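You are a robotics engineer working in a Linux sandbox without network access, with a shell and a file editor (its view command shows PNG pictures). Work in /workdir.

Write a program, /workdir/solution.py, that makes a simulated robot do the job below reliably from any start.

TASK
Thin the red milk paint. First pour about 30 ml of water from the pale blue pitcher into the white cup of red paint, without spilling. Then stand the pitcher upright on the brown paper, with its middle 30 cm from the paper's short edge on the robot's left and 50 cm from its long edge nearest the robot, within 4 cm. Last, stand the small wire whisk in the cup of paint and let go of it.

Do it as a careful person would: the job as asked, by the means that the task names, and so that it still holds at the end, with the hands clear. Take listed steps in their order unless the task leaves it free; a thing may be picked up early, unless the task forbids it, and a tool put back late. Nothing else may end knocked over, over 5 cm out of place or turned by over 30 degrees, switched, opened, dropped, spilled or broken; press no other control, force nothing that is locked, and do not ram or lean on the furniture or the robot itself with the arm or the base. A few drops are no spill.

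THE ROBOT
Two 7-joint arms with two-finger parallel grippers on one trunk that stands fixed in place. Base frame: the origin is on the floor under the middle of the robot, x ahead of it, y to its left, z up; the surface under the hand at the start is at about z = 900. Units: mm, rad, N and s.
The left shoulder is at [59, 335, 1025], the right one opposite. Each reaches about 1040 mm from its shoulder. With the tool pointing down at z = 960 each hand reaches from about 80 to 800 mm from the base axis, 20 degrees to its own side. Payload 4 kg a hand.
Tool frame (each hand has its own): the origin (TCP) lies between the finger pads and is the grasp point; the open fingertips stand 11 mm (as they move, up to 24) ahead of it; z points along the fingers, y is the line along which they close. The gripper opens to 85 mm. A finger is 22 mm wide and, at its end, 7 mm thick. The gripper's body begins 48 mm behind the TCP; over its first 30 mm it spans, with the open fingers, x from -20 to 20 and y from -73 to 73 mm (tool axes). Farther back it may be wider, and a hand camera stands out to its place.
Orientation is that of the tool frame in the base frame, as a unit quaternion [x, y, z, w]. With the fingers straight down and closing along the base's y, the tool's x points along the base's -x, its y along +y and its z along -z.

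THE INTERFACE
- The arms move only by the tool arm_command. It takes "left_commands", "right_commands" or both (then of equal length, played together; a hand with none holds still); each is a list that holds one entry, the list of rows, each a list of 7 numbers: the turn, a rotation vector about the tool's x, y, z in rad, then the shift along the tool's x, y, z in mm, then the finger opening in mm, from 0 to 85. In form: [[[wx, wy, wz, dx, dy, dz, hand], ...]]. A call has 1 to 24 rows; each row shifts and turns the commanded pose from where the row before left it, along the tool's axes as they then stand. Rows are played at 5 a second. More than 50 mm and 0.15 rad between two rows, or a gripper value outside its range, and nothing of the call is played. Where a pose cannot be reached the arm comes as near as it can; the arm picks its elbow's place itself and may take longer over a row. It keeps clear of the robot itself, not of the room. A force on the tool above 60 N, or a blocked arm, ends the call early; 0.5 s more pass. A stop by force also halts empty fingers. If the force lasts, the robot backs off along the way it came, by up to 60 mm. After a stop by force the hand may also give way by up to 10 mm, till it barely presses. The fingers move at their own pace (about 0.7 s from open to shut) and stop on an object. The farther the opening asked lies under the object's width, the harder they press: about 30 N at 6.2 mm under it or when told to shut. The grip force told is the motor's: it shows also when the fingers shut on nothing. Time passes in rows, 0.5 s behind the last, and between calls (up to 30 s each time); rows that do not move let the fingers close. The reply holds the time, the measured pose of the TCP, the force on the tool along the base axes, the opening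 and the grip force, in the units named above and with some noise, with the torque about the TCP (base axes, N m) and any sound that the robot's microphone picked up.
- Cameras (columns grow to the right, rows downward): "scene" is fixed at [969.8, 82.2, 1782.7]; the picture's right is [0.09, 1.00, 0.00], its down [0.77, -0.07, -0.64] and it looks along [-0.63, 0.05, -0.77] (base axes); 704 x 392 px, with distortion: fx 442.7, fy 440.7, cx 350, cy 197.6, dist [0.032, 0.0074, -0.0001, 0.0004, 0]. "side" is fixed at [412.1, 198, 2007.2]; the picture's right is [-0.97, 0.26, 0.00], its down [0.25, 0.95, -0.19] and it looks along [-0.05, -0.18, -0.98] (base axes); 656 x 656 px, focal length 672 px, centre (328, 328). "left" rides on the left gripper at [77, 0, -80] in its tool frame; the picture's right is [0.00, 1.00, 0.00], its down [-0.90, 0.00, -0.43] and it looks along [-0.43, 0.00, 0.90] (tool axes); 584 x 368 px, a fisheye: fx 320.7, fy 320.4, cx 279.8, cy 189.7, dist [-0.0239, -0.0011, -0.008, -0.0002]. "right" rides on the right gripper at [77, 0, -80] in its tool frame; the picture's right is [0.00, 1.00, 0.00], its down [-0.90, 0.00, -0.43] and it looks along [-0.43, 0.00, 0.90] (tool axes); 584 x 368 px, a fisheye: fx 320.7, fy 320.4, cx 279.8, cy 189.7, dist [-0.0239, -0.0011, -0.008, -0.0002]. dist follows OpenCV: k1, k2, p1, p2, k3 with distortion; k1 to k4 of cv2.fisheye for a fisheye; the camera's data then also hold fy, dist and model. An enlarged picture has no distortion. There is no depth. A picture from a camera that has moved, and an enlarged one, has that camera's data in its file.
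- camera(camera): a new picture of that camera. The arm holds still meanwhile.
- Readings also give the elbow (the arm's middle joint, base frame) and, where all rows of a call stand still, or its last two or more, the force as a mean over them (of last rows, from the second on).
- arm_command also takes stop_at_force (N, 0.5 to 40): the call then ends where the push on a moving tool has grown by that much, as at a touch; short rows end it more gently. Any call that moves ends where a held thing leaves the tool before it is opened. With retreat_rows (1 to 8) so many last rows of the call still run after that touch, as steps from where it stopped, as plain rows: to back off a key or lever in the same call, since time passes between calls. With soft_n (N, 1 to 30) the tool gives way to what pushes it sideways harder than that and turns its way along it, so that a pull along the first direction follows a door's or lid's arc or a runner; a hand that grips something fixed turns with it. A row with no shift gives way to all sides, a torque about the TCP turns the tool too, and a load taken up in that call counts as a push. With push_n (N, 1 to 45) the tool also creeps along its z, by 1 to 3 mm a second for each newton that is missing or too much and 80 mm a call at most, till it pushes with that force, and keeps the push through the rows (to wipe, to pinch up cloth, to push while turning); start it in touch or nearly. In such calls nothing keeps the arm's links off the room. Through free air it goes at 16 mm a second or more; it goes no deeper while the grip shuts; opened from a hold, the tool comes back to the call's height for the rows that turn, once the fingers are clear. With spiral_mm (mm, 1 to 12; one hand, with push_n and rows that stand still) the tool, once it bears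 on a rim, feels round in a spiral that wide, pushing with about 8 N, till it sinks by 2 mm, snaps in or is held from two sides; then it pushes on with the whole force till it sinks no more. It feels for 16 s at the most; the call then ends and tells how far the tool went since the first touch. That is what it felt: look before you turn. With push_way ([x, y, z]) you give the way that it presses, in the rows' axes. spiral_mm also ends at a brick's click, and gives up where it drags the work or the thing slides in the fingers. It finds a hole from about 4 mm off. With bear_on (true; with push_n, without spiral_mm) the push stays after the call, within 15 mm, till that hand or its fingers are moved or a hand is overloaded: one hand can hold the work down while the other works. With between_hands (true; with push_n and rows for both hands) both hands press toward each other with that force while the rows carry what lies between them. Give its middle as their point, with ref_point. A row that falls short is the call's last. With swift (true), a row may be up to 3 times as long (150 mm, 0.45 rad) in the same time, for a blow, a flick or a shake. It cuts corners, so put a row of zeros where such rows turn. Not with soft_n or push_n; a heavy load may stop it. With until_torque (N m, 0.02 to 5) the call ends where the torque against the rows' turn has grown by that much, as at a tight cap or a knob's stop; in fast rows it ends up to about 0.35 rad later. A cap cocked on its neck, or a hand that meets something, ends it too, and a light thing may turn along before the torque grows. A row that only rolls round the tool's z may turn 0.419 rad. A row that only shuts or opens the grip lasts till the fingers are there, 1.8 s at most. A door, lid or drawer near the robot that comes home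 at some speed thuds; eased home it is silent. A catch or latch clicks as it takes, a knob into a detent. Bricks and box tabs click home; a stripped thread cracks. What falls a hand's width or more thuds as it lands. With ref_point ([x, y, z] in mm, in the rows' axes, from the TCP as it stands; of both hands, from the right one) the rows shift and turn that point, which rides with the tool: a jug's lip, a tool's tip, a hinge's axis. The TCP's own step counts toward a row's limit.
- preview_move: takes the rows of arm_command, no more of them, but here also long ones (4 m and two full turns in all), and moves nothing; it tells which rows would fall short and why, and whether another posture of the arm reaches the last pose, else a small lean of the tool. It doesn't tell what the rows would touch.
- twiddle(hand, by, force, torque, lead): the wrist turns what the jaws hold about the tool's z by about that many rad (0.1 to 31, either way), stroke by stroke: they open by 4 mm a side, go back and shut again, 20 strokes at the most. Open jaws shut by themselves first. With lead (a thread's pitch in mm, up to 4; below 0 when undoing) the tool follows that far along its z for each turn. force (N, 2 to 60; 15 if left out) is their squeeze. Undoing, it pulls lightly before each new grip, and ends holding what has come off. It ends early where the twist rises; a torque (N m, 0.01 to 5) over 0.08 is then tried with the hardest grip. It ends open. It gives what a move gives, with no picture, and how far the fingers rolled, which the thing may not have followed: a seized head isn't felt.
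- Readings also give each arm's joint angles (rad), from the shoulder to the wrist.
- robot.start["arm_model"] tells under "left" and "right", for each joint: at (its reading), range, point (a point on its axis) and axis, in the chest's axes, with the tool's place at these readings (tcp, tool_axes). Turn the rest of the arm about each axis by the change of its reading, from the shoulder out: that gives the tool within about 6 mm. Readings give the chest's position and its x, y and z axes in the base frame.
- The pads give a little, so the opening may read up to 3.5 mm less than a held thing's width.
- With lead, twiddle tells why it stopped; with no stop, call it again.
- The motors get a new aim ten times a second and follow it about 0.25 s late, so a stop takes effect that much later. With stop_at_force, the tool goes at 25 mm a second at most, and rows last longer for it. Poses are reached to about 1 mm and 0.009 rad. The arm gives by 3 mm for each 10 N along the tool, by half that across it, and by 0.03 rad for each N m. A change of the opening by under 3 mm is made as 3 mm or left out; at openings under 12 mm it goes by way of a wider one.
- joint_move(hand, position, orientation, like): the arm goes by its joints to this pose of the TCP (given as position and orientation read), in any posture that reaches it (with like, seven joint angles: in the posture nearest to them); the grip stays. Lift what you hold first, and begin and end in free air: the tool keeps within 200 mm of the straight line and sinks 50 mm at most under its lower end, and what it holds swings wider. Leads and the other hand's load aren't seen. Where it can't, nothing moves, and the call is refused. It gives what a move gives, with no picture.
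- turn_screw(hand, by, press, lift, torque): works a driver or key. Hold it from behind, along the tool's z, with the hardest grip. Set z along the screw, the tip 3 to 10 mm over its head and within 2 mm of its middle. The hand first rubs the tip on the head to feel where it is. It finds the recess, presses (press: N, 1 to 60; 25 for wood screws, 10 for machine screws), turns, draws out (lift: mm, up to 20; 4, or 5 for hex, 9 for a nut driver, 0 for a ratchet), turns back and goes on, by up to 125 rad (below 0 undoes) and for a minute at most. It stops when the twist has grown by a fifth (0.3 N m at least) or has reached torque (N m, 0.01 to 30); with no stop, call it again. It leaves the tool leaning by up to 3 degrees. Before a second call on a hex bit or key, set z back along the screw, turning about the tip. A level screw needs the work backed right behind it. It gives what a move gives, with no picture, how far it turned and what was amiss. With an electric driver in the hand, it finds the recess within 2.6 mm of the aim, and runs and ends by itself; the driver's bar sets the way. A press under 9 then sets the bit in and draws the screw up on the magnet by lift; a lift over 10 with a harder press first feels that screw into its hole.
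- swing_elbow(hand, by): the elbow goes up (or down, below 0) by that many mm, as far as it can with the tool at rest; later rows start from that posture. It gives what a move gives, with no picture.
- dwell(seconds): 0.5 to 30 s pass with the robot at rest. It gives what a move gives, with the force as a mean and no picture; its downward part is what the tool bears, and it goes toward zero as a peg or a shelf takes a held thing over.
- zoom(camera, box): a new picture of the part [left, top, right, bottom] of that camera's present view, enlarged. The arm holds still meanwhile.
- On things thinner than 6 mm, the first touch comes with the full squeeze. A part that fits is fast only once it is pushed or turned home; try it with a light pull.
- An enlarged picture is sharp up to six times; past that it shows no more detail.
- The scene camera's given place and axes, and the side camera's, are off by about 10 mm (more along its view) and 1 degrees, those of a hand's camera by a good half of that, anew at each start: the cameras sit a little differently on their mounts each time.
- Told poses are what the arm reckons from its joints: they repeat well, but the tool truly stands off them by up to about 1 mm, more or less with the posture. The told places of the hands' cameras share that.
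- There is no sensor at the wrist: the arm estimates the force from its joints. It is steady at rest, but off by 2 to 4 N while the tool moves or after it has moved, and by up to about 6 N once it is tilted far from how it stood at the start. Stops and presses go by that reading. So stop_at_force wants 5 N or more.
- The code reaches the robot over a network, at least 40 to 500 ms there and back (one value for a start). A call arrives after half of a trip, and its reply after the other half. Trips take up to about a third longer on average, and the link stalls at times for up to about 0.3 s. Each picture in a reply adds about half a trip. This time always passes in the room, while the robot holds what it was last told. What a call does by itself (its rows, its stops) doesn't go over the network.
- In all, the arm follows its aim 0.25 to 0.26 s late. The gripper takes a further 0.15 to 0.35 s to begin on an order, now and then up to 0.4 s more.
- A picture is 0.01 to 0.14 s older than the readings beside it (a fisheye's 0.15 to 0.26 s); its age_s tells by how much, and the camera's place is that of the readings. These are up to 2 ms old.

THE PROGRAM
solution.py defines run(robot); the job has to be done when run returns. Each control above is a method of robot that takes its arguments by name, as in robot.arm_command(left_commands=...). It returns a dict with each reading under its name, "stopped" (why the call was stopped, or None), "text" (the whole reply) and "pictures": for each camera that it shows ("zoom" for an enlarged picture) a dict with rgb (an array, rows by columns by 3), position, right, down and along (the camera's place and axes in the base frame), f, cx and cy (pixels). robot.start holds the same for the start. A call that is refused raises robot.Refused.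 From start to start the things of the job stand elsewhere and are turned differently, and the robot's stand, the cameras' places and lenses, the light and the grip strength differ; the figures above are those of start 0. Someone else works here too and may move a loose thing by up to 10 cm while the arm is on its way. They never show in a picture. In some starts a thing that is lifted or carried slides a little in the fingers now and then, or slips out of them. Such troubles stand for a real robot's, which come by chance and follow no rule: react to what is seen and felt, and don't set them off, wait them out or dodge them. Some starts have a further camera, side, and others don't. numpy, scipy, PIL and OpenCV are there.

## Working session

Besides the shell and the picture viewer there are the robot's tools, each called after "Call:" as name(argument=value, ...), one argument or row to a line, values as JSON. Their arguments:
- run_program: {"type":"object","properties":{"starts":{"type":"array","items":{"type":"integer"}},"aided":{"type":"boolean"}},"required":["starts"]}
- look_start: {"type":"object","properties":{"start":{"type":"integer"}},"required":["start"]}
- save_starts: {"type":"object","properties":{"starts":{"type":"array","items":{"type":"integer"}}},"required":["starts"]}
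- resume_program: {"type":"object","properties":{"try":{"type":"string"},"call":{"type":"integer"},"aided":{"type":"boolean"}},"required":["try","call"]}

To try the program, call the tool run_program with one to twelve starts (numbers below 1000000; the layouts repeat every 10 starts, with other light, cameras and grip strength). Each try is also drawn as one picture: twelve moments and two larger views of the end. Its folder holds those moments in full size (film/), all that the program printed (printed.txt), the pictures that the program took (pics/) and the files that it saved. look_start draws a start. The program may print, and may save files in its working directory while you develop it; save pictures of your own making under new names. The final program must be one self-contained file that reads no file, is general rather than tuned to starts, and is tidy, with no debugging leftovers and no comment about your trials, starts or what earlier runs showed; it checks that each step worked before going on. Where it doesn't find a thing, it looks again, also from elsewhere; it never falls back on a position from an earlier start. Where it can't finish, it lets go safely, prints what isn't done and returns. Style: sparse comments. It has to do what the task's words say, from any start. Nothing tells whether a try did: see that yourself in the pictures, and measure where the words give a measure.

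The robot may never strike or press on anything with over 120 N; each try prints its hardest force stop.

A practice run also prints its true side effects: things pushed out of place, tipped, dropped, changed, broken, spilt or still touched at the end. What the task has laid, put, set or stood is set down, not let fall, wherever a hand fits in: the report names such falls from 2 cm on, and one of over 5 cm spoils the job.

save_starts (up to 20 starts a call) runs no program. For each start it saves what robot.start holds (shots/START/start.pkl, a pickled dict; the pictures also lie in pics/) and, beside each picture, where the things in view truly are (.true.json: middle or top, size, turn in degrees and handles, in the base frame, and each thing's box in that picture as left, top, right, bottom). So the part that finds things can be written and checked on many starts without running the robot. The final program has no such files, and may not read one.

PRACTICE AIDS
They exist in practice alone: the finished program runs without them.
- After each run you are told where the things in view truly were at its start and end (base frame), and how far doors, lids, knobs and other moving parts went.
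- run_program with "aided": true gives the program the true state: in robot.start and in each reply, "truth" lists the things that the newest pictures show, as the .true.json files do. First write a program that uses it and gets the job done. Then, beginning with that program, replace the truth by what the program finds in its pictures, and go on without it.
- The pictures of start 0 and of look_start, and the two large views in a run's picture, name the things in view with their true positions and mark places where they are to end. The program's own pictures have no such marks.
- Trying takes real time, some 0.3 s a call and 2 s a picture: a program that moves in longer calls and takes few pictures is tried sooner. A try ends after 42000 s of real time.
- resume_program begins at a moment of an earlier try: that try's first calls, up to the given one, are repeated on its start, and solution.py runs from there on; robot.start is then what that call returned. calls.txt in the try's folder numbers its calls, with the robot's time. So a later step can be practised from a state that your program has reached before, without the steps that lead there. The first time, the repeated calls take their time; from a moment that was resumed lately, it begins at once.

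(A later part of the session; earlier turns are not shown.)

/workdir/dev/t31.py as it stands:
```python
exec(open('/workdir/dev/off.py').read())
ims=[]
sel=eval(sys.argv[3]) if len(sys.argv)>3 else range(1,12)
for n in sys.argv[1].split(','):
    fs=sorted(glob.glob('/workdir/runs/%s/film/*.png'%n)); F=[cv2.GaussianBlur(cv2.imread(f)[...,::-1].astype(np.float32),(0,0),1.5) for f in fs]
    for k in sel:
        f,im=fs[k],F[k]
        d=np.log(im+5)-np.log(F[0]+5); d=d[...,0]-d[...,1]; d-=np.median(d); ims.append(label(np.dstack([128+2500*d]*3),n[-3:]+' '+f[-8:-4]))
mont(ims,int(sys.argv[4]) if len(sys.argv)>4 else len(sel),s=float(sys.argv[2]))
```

View /workdir/dev/m.png

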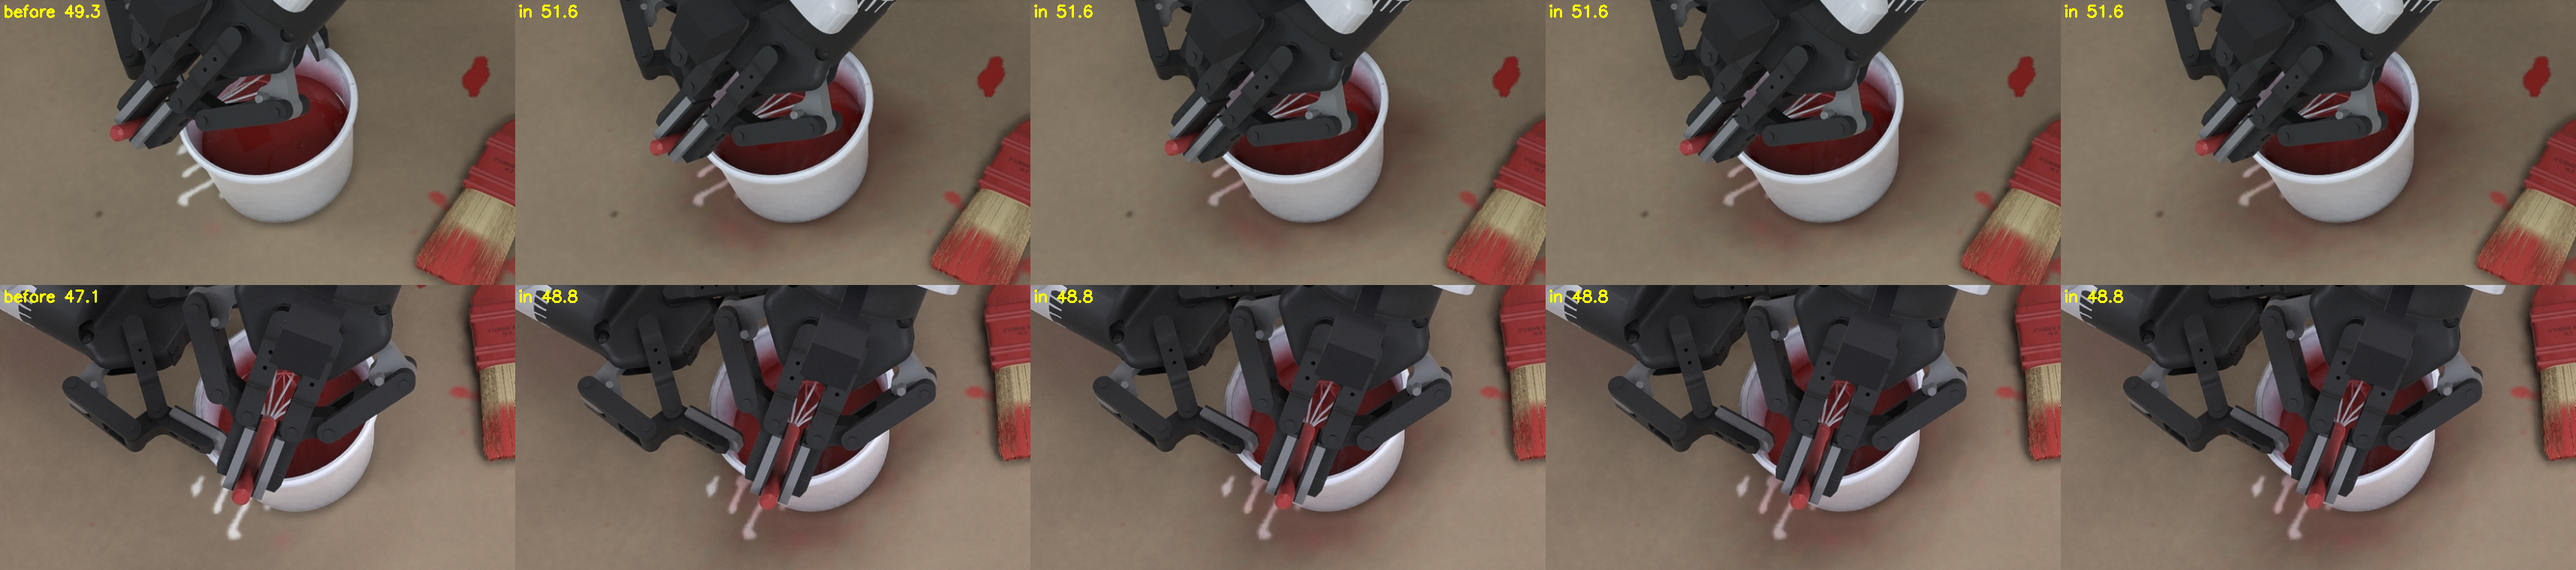

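```bash
cd /workdir; for s in 34 44 54 74 84 94; do head -1 runs/026_start$s/out.txt | cut -c1-140; done; python dev/t31.py 026_start34,026_start44,026_start54,026_start74,026_start84,026_start94 .4 "(6,7,8,9,10,11)"
```

```text
{'test': 'pour', 'kind': 'press', 'az': 250, 'pitch': 8, 'force': 7, 'step': 1.0, 'fwd': 12, 'high': 8, 'release': [3.5, 12]}
{'test': 'pour', 'kind': 'press', 'az': 250, 'pitch': 8, 'force': 15, 'step': 0.6, 'fwd': 12, 'high': 8, 'release': [3.5, 12]}
{'test': 'pour', 'kind': 'press', 'az': 250, 'pitch': 8, 'force': 15, 'step': 1.6, 'fwd': 12, 'high': 8, 'release': [3.5, 12]}
{'test': 'pour', 'kind': 'pinch', 'az': 250, 'pitch': 30, 'force': 1.5, 'step': 1.0, 'fwd': 12, 'high': 8, 'release': [3.5, 12]}
{'test': 'pour', 'kind': 'pinch', 'az': 250, 'pitch': 45, 'force': 1.5, 'step': 0.6, 'fwd': 12, 'high': 0, 'release': [3.5, 12]}
{'test': 'pour', 'kind': 'pinch', 'az': 250, 'pitch': 30, 'force': 0, 'step': 1.6, 'fwd': 12, 'high': -5, 'release': [3.5, 12]}
```

View /workdir/dev/m.png

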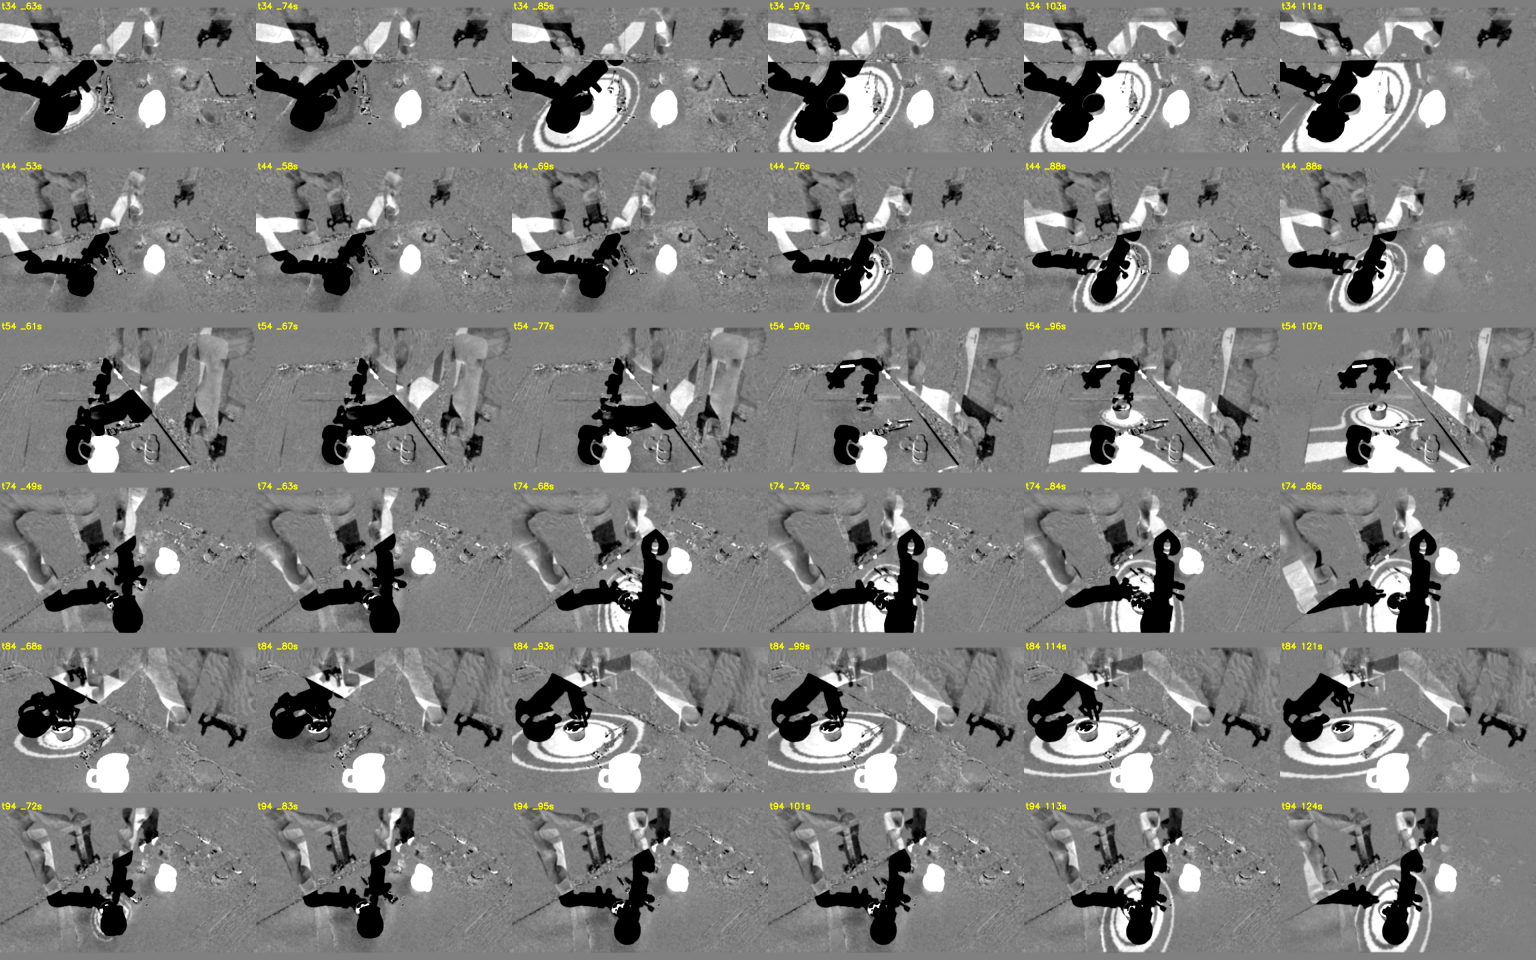

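```bash
cd /workdir; ls; ls src dev runs | head -150; wc -l src/*.py; cat dev/build.sh
```

```text
__pycache__
dev
old
pics
runs
shots
solution.py
src
start0
dev:
build.sh
e1.py
e10.py
e11.py
e12.py
e13.py
e14.py
e15.py
e16.py
e2.py
e3.py
e4.py
e5.py
e6.py
e7.py
e8.py
e9.py
e9lib.py
errs.pkl
halo.py
joblib.py
kin.py
lib0.py
lm.py
logm.py
m.png
m1.png
m2.png
m3.png
mk.sh
mkvar.py
mock.py
mont.py
off.py
par.py
quiet.py
rec.py
resume.py
rooms.pkl
rooms2.pkl
sc_a.png
sc_b.png
show.sh
summ.py
survey.pkl
t1.py
t10.py
t11.py
t12.py
t13.py
t14.py
t15.py
t16.py
t17.py
t18.py
t19.py
t2.py
t20.py
t21.py
t22.py
t23.py
t24.py
t25.py
t26.py
t27.py
t28.py
t29.py
t3.py
t30.py
t31.py
t32.py
t33.py
t34.py
t4.py
t5.py
t6.py
t7.py
t8.py
t9.py
truthlib.py
var.sh
x0.py
x1.py
x2.py
xb.sh

runs:
002_start5
003_start0
004_start0
005_start0
006_start5
007_start5
008_start5
009_start5
010_start8
011_start8
012_start4
012_start8
013_start20
013_start21
013_start22
013_start23
013_start24
013_start25
013_start26
013_start27
013_start28
013_start29
014_start4
015_start4
016_start4
017_start4
018_start4
019_start4
020_start4
021_start4
023_start24
023_start4
023_start44
023_start94
024_start14
024_start24
025_start14
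025_start24
025_start4
026_start14
026_start24
026_start34
026_start4
026_start44
026_start54
026_start74
026_start84
026_start94
027_start14
027_start24
027_start34
027_start4
027_start44
027_start74
027_start84
028_start0
028_start2
028_start8
029_start100
029_start101
029_start102
029_start103
  309 src/a_base.py
   92 src/b_view.py
   70 src/c1_calib.py
  157 src/c2_colour.py
  157 src/c3_find.py
  256 src/d_plan.py
  491 src/e_job.py
 1532 total
#!/bin/sh
# build.sh dry|wet|final
cd /workdir; cat src/[a-e]*.py > solution.py
[ "$1" = dry ] && { echo "DRY=True"; cat dev/rec.py; } >> solution.py
[ "$1" = wet ] && { echo "DRY=False"; cat dev/rec.py; } >> solution.py
python3 -m py_compile solution.py && wc -l solution.py
```

```bash
cd /workdir; cat src/a_base.py src/b_view.py
```

```text
"""Thin the red paint: pour 30 ml from the pitcher, stand the pitcher on the paper, stand the whisk in the cup."""
import collections
import copy

import cv2
import numpy as np
from scipy import ndimage, optimize, spatial

UP = np.array([0.0, 0.0, 1.0])
TABLE = 900.0
POUR_ML = 30.0
FROM_LEFT, FROM_NEAR = 300.0, 500.0
UNSURVEYED_HEIGHT = 80.0
HANDS = ("left", "right")
rad = np.radians


class Trouble(Exception):
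    """A step cannot be done."""


class Again(Trouble):
    """Things are not as planned; the step is to be planned anew."""


# ---------------------------------------------------------------- geometry (poses are 4 x 4, also stacked)

def unit(v):
    v = np.asarray(v, float)
    return v / (np.linalg.norm(v, axis=-1, keepdims=True) + 1e-12)


def norm(v):
    return np.linalg.norm(v, axis=-1)


def wrap(angle):
    return (angle + np.pi) % (2 * np.pi) - np.pi


def heading(angle):
    angle = np.asarray(angle, float)
    return np.stack([np.cos(angle), np.sin(angle), 0 * angle], -1)


def skew(v):
    x, y, z = np.moveaxis(v, -1, 0)
    o = 0 * x
    return np.stack([o, -z, y, z, o, -x, -y, x, o], -1).reshape(v.shape[:-1] + (3, 3))


def rotation(w):
    w = np.asarray(w, float)
    angle, k = norm(w)[..., None, None], skew(unit(w))
    return np.eye(3) + np.sin(angle) * k + (1 - np.cos(angle)) * k @ k


def rotvec(R):
    v = np.stack([R[..., 2, 1] - R[..., 1, 2], R[..., 0, 2] - R[..., 2, 0], R[..., 1, 0] - R[..., 0, 1]], -1)
    return unit(v) * np.arctan2(norm(v), np.trace(R, axis1=-2, axis2=-1) - 1)[..., None]


def about(axis, angle):
    return rotation(np.multiply.outer(angle, np.eye(3)["xyz".index(axis)]))


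def pose(p=(0, 0, 0), R=np.eye(3)):
    p = np.asarray(p, float)
    T = np.zeros(np.broadcast_shapes(p.shape[:-1], R.shape[:-2]) + (4, 4))
    T[..., :3, :3], T[..., :3, 3], T[..., 3, 3] = R, p, 1
    return T


def place_of(T):
    return T[..., :3, 3]


def axes_of(T):
    return T[..., :3, :3]


def shifted(T, by):
    return pose(place_of(T) + by, axes_of(T))


def carry(T, points):
    return points @ np.swapaxes(axes_of(T), -1, -2) + place_of(T)[..., None, :]


inv = np.linalg.inv


def turn_between(A, B):
    return rotvec(np.swapaxes(axes_of(A), -1, -2) @ axes_of(B))


def blend(A, B, steps):
    """Poses after A up to B, along a new first axis."""
    t = np.arange(1, steps + 1) / steps
    A, B = np.broadcast_arrays(A, B)
    return pose(place_of(A) + np.multiply.outer(t, place_of(B) - place_of(A)),
                axes_of(A) @ rotation(np.multiply.outer(t, turn_between(A, B))))


def quaternion(R):
    m = R + R.T - np.trace(R) * np.eye(3)
    v = np.array([R[2, 1] - R[1, 2], R[0, 2] - R[2, 0], R[1, 0] - R[0, 1]])
    return np.linalg.eigh(np.block([[m, v[:, None]], [v, np.trace(R)]]))[1][:, -1]


def from_quaternion(q):
    q = unit(q)
    k = skew(q[:3])
    return np.eye(3) + 2 * q[3] * k + 2 * k @ k


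# ---------------------------------------------------------------- the arms

HAND_BALLS = np.array([[0, 4, 4, 13], [0, -4, 4, 13], [0, 10, -22, 15], [0, -10, -22, 15], [0, 24, -62, 22], [0, -24, -62, 22],
                       [0, 0, -105, 42], [0, 0, -155, 46], [77, 0, -85, 26], [58, 22, -178, 28], [58, -22, -178, 28]], float)
HAND_SPREAD = np.outer([0.5, -0.5, 0.5, -0.5, 0.34, -0.34, 0, 0, 0, 0, 0], [0, 1, 0])
LINK_BALLS = [(1, 3, t, 50) for t in np.linspace(0, 1, 7)] + [(3, 5, t, 47) for t in np.linspace(0.2, 1, 5)] \
    + [(5, 6, t, 46) for t in (0.35, 0.7)]
BALL_RADII = np.r_[[b[3] for b in LINK_BALLS], HAND_BALLS[:, 3]]
FINGERS = len(LINK_BALLS) + np.arange(4)
TRUNK_RADIUS = 45
CAMERA = pose([77, 0, -80], np.array([[0, 1, 0], unit([-0.9025, 0, -0.4308]), unit([-0.4308, 0, 0.9025])]).T)


class Arm:
    """Kinematics of one arm, for many postures at once."""

    def __init__(self, start, name):
        model = start["arm_model"][name]
        chest = pose(start["chest position"], np.array(start["chest axes"]).T)
        self.at = np.array(model["at"])
        self.low, self.high = np.array(model["range"]).T
        self.points = carry(chest, np.array(model["point"]))
        self.axes = unit(np.array(model["axis"]) @ axes_of(chest).T)
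        self.cross = skew(self.axes)
        self.tool = chest @ pose(model["tcp"], from_quaternion(quaternion(np.array(model["tool_axes"]).T)))
        self.shoulder = self.points[1]
        self.foot = np.linspace(self.shoulder - 180 * UP, self.shoulder, 4)
        self.rng = np.random.default_rng(0)

    def forward(self, q):
        d = (q - self.at)[..., None, None]
        turns = np.eye(3) + np.sin(d) * self.cross + (1 - np.cos(d)) * (self.cross @ self.cross)
        R, t = np.tile(np.eye(3), (len(q), 1, 1)), np.zeros((len(q), 3))
        points, axes = np.empty((2, len(q), 7, 3))
        for i in range(7):
            points[:, i], axes[:, i] = R @ self.points[i] + t, R @ self.axes[i]
            R = R @ turns[:, i]
            t = points[:, i] - R @ self.points[i]
        return pose(t, R) @ self.tool, points, axes

    def solve(self, goal, q, rounds, margin=0.0):
        """Least joint change from q to each goal; also tells which goals were reached."""
        for i in range(rounds + 1):
            T, points, axes = self.forward(q)
            miss = np.c_[(place_of(goal) - place_of(T)) / 300, rotvec(axes_of(goal) @ np.swapaxes(axes_of(T), 1, 2))]
            if i == rounds:
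                return q, norm(miss) < 0.008
            miss *= np.minimum(1, 0.5 / (norm(miss) + 1e-9))[:, None]
            J = np.concatenate([np.cross(axes, place_of(T)[:, None] - points) / 300, axes], 2)
            push = (J @ miss[..., None])[..., 0]
            J[((q <= self.low + margin) & (push < 0)) | ((q >= self.high - margin) & (push > 0))] = 0
            step = J @ np.linalg.solve(np.swapaxes(J, 1, 2) @ J + 0.001 * np.eye(6), miss[..., None])
            q = np.clip(q + step[..., 0], self.low + margin, self.high - margin)

    def postures(self, goals, near, tries):
        """Different postures that reach the goals, with the index of each one's goal."""
        index = np.repeat(np.arange(len(goals)), tries)
        q = self.rng.uniform([-1.6, -0.3, -1.3, 0.5, -2.8, -1.9, -2.9], [2.2, 1.2, 1.3, 2, 2.8, 1.9, 2.9], (len(index), 7))
        q[::tries] = near
        q, reached = self.solve(goals[index], q, 25, 0.07)
        return q[reached], index[reached]

    def slack(self, q):
        return np.minimum(q - self.low, self.high - q).min(-1)

    def balls(self, q, opening=85.0):
        T, points, _ = self.forward(q)
        links = np.stack([points[:, a] * (1 - t) + points[:, b] * t for a, b, t, _ in LINK_BALLS], 1)
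        return np.concatenate([links, carry(T, HAND_BALLS[:, :3] + opening * HAND_SPREAD)], 1)

    def own_gap(self, balls):
        """Clearance from the trunk, from the arm's own foot and from its upper arm."""
        trunk = norm(balls[..., :2]) - BALL_RADII - TRUNK_RADIUS
        outer, radii = balls[:, 11:], BALL_RADII[11:]
        inner = np.concatenate([np.broadcast_to(self.foot, (len(balls), 4, 3)), balls[:, 1:4]], 1)
        return np.minimum(trunk.min(1), (norm(outer[:, :, None] - inner[:, None]).min(2) - radii - 50).min(1))


def gap_between(balls, radii, others, other_radii):
    gaps = spatial.distance.cdist(others, balls.reshape(-1, 3))
    gaps -= other_radii[:, None]
    return (gaps.min(0).reshape(balls.shape[:-1]) - radii).min(-1)


# ---------------------------------------------------------------- the link to the robot

class Body:
    def __init__(self, robot):
        self.robot = robot
        self.now = dict(robot.start)
        self.arms = {hand: Arm(robot.start, hand) for hand in HANDS}
        self.asked = {hand: min(85.0, self.now[hand + "_opening"]) for hand in HANDS}
        self.mount_error = {hand: np.zeros(6) for hand in HANDS}
        self.paper_tints = {hand: [] for hand in HANDS}
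        self.frame = np.concatenate([np.outer(np.arange(850, 1400, 50), UP)] + [arm.foot for arm in self.arms.values()])

    def call(self, name, **arguments):
        reply = getattr(self.robot, name)(**arguments)
        self.now.update(reply)
        return reply

    def tool(self, hand):
        return pose(self.now[hand + "_position"], from_quaternion(self.now[hand + "_orientation"]))

    def joints(self, hand):
        return np.array(self.now[hand + "_joint angles"])

    def balls(self, hand):
        return self.arms[hand].balls(self.joints(hand)[None], self.opening(hand))[0]

    def opening(self, hand):
        return self.now[hand + "_opening"]

    def force(self, hand):
        return np.array(self.now[hand + "_contact_force"])

    def wait(self, seconds):
        return self.call("dwell", seconds=seconds)

    def rows(self, hand, start, path):
        steps = inv(np.concatenate([start[None], path[:-1]])) @ path
        return np.c_[rotvec(axes_of(steps)), place_of(steps), np.full(len(path), self.asked[hand])].tolist()

    def follow(self, hand, waypoints, step=35.0, turn=0.1, ease=False, start=None, **options):
        """Runs the tool through the waypoints, reckoned from start if given; tells why it stopped early, or None."""
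        start = self.tool(hand) if start is None else start
        path = paced(np.concatenate([start[None], np.reshape(waypoints, (-1, 4, 4))]), step, turn, ease)
        for first in range(0, len(path), 24):
            part = path[first:first + 24]
            reply = self.call("arm_command", **{hand + "_commands": [self.rows(hand, start, part)]}, **options)
            if reply["stopped"]:
                return reply["stopped"]
            start = part[-1]
            miss = inv(start) @ self.tool(hand)
            if norm(place_of(miss)) > 14 or norm(rotvec(axes_of(miss))) > 0.08:
                return "out of reach"
        return None

    def shift(self, hand, by, step, **options):
        return self.follow(hand, [shifted(self.tool(hand), by)], step, **options)

    def set_fingers(self, hand, opening):
        self.asked[hand] = float(opening)
        self.call("arm_command", **{hand + "_commands": [[[0, 0, 0, 0, 0, 0, float(opening)]] * 2]})

    def bear_down(self, hand, force):
        """The hand goes on pressing down till it is moved."""
        self.call("arm_command", **{hand + "_commands": [[[0, 0, 0, 0, 0, 0, self.asked[hand]]] * 4]},
                  push_n=float(force), push_way=(-UP @ axes_of(self.tool(hand))).tolist(), bear_on=True)

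    def jump(self, hand, q):
        """Goes to a posture by the joints; tells whether it got there."""
        goal = self.arms[hand].forward(q[None])[0][0]
        try:
            reply = self.call("joint_move", hand=hand, position=place_of(goal).tolist(),
                              orientation=quaternion(axes_of(goal)).tolist(), like=q.tolist())
        except self.robot.Refused:
            return False
        return not reply["stopped"] and norm(place_of(self.tool(hand)) - place_of(goal)) < 10

    def look(self, camera):
        return self.view(camera, self.call("camera", camera=camera)["pictures"][camera])

    def zoom(self, camera, box):
        return self.view(camera, self.call("zoom", camera=camera, box=[int(v) for v in box])["pictures"]["zoom"])

    def view(self, camera, picture):
        return View(picture, camera, self.mount_error[camera], self.tool(camera), self.opening(camera), self.paper_tints[camera])


def paced(waypoints, step, turn, ease):
    """Rows of even length along the waypoints, shorter at each call's ends if eased."""
    A, B = waypoints[:-1], waypoints[1:]
    turns = turn_between(A, B)
    lengths = np.maximum(norm(place_of(B) - place_of(A)) / step, norm(turns) / turn) + 1e-9
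    marks = np.r_[0, np.cumsum(lengths)]
    count = int(np.ceil(marks[-1]))
    while True:
        k = np.arange(count)
        to_end = np.minimum(np.minimum(k % 24, 23 - k % 24), count - 1 - k)
        weights = np.minimum(1, (to_end + 1) / 4) if ease else np.ones(count)
        if weights.sum() >= marks[-1]:
            break
        count += 1
    at = np.cumsum(weights) / weights.sum() * marks[-1]
    i = np.clip(np.searchsorted(marks, at) - 1, 0, len(A) - 1)
    t = ((at - marks[i]) / lengths[i])[:, None]
    return pose(place_of(A)[i] * (1 - t) + place_of(B)[i] * t, axes_of(A)[i] @ rotation(turns[i] * t))


def other(hand):
    return HANDS[1 - HANDS.index(hand)]


# ---------------------------------------------------------------- pictures

class View:
    """A picture from a hand's camera, whose pose is corrected by its mount error."""

    def __init__(self, picture, camera, mount_error, tool, opening, paper_tints):
        self.rgb = np.ascontiguousarray(picture["rgb"]).astype(np.float32)
        self.camera, self.mount_error, self.tool, self.opening = camera, mount_error, tool, opening
        self.paper_tints = paper_tints
        self.told = pose(picture["position"], np.array([picture[k] for k in ("right", "down", "along")], float).T)
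        self.focal = np.array([picture["f"], picture.get("fy", picture["f"])], float)
        self.centre = np.array([picture["cx"], picture["cy"]], float) - 0.5
        self.model, self.dist = picture.get("model"), picture.get("dist")
        self.size = np.array(self.rgb.shape[1::-1])
        self.cache = {}

    def pose(self, error=None):
        error = self.mount_error if error is None else error
        axes = axes_of(self.tool)
        return pose(place_of(self.told) + axes @ error[:3], rotation(axes @ error[3:]) @ axes_of(self.told))

    @property
    def eye(self):
        return place_of(self.pose())

    def project(self, points):
        T = self.pose()
        local = (points - place_of(T)) @ axes_of(T)
        xy, z = local[..., :2], local[..., 2:]
        if self.model == "fisheye":
            angle = np.minimum(np.arctan2(norm(xy)[..., None], z), 1.35)
            xy = unit(xy) * angle * np.polyval(np.r_[self.dist[::-1], 1], angle ** 2)
        else:
            xy = xy / np.maximum(z, 1e-3)
            if self.model == "radial":
                k1, k2, _, _, k3 = self.dist
                xy = xy * np.polyval([k3, k2, k1, 1], np.minimum(norm(xy)[..., None] ** 2, 2))
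        return xy * self.focal + self.centre

    def rays(self, pixels):
        xy = (np.asarray(pixels, float) - self.centre) / self.focal
        seen = norm(xy)[..., None]
        r = seen
        if self.model:
            terms = np.r_[self.dist[::-1], 1] if self.model == "fisheye" else [self.dist[4], self.dist[1], self.dist[0], 1]
            for _ in range(8):
                r = seen / np.polyval(terms, np.minimum(r ** 2, 2))
        angle = r if self.model == "fisheye" else np.arctan(r)
        return np.concatenate([unit(xy) * np.sin(angle), np.cos(angle)], -1) @ axes_of(self.pose()).T

    def on_plane(self, pixels, height):
        rays = self.rays(pixels)
        return self.eye + rays * (height - self.eye[2]) / np.minimum(rays[..., 2:], -1e-3)

    def sample(self, image, pixels, outside=0.0):
        flat = np.clip(pixels, -99, 9999).reshape(-1, 2).astype(np.float32)
        padded = np.resize(flat, (len(flat) // 1024 + 1, 1024, 2))
        values = cv2.remap(image, padded, None, cv2.INTER_LINEAR, borderValue=(outside,) * 3)
        return values.reshape((-1,) + image.shape[2:])[:len(flat)].reshape(pixels.shape[:-1] + image.shape[2:])

    @property
    def free(self):
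        """1 where the picture is not taken up by the hand's own fingers."""
        if "free" not in self.cache:
            mask = np.ones(self.rgb.shape[:2], np.float32)
            mask[[0, -1]], mask[:, [0, -1]] = 0, 0
            half = self.opening / 2
            boxes = [(15, half - 4, half + 15, -25, 28), (22, half - 6, half + 38, -60, -15), (24, -5, half, -60, -36)]
            for x, y0, y1, z0, z1 in boxes:
                for side in (1, -1):
                    grid = np.meshgrid([-x, 0, x], side * np.linspace(y0, y1, 3), np.linspace(z0, z1, 3))
                    corners = self.project(carry(self.tool, np.stack(grid, -1).reshape(-1, 3)))
                    cv2.fillConvexPoly(mask, cv2.convexHull(np.clip(corners, -4000, 4000).astype(np.int32)), 0)
            self.cache["free"] = mask
        return self.cache["free"]

    def usable(self, pixels):
        return self.sample(self.free, pixels) > 0.99

    def box_round(self, points, margin=0.0):
        pixels = self.project(points)
        return np.r_[np.maximum(pixels.min(0) - margin, 0), np.minimum(pixels.max(0) + margin, self.size)]


def camera_poses(eye, target, rolls):
    """Tool poses that put the hand's camera at eye, looking at target."""
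    along = unit(target - eye)
    right = unit(np.cross(along, [-1.0, 0, 0.3]))
    R = np.stack([right, np.cross(along, right), along], -1)
    return pose(eye, R[..., None, :, :] @ about("z", np.asarray(rolls, float))).reshape(-1, 4, 4) @ inv(CAMERA)
```

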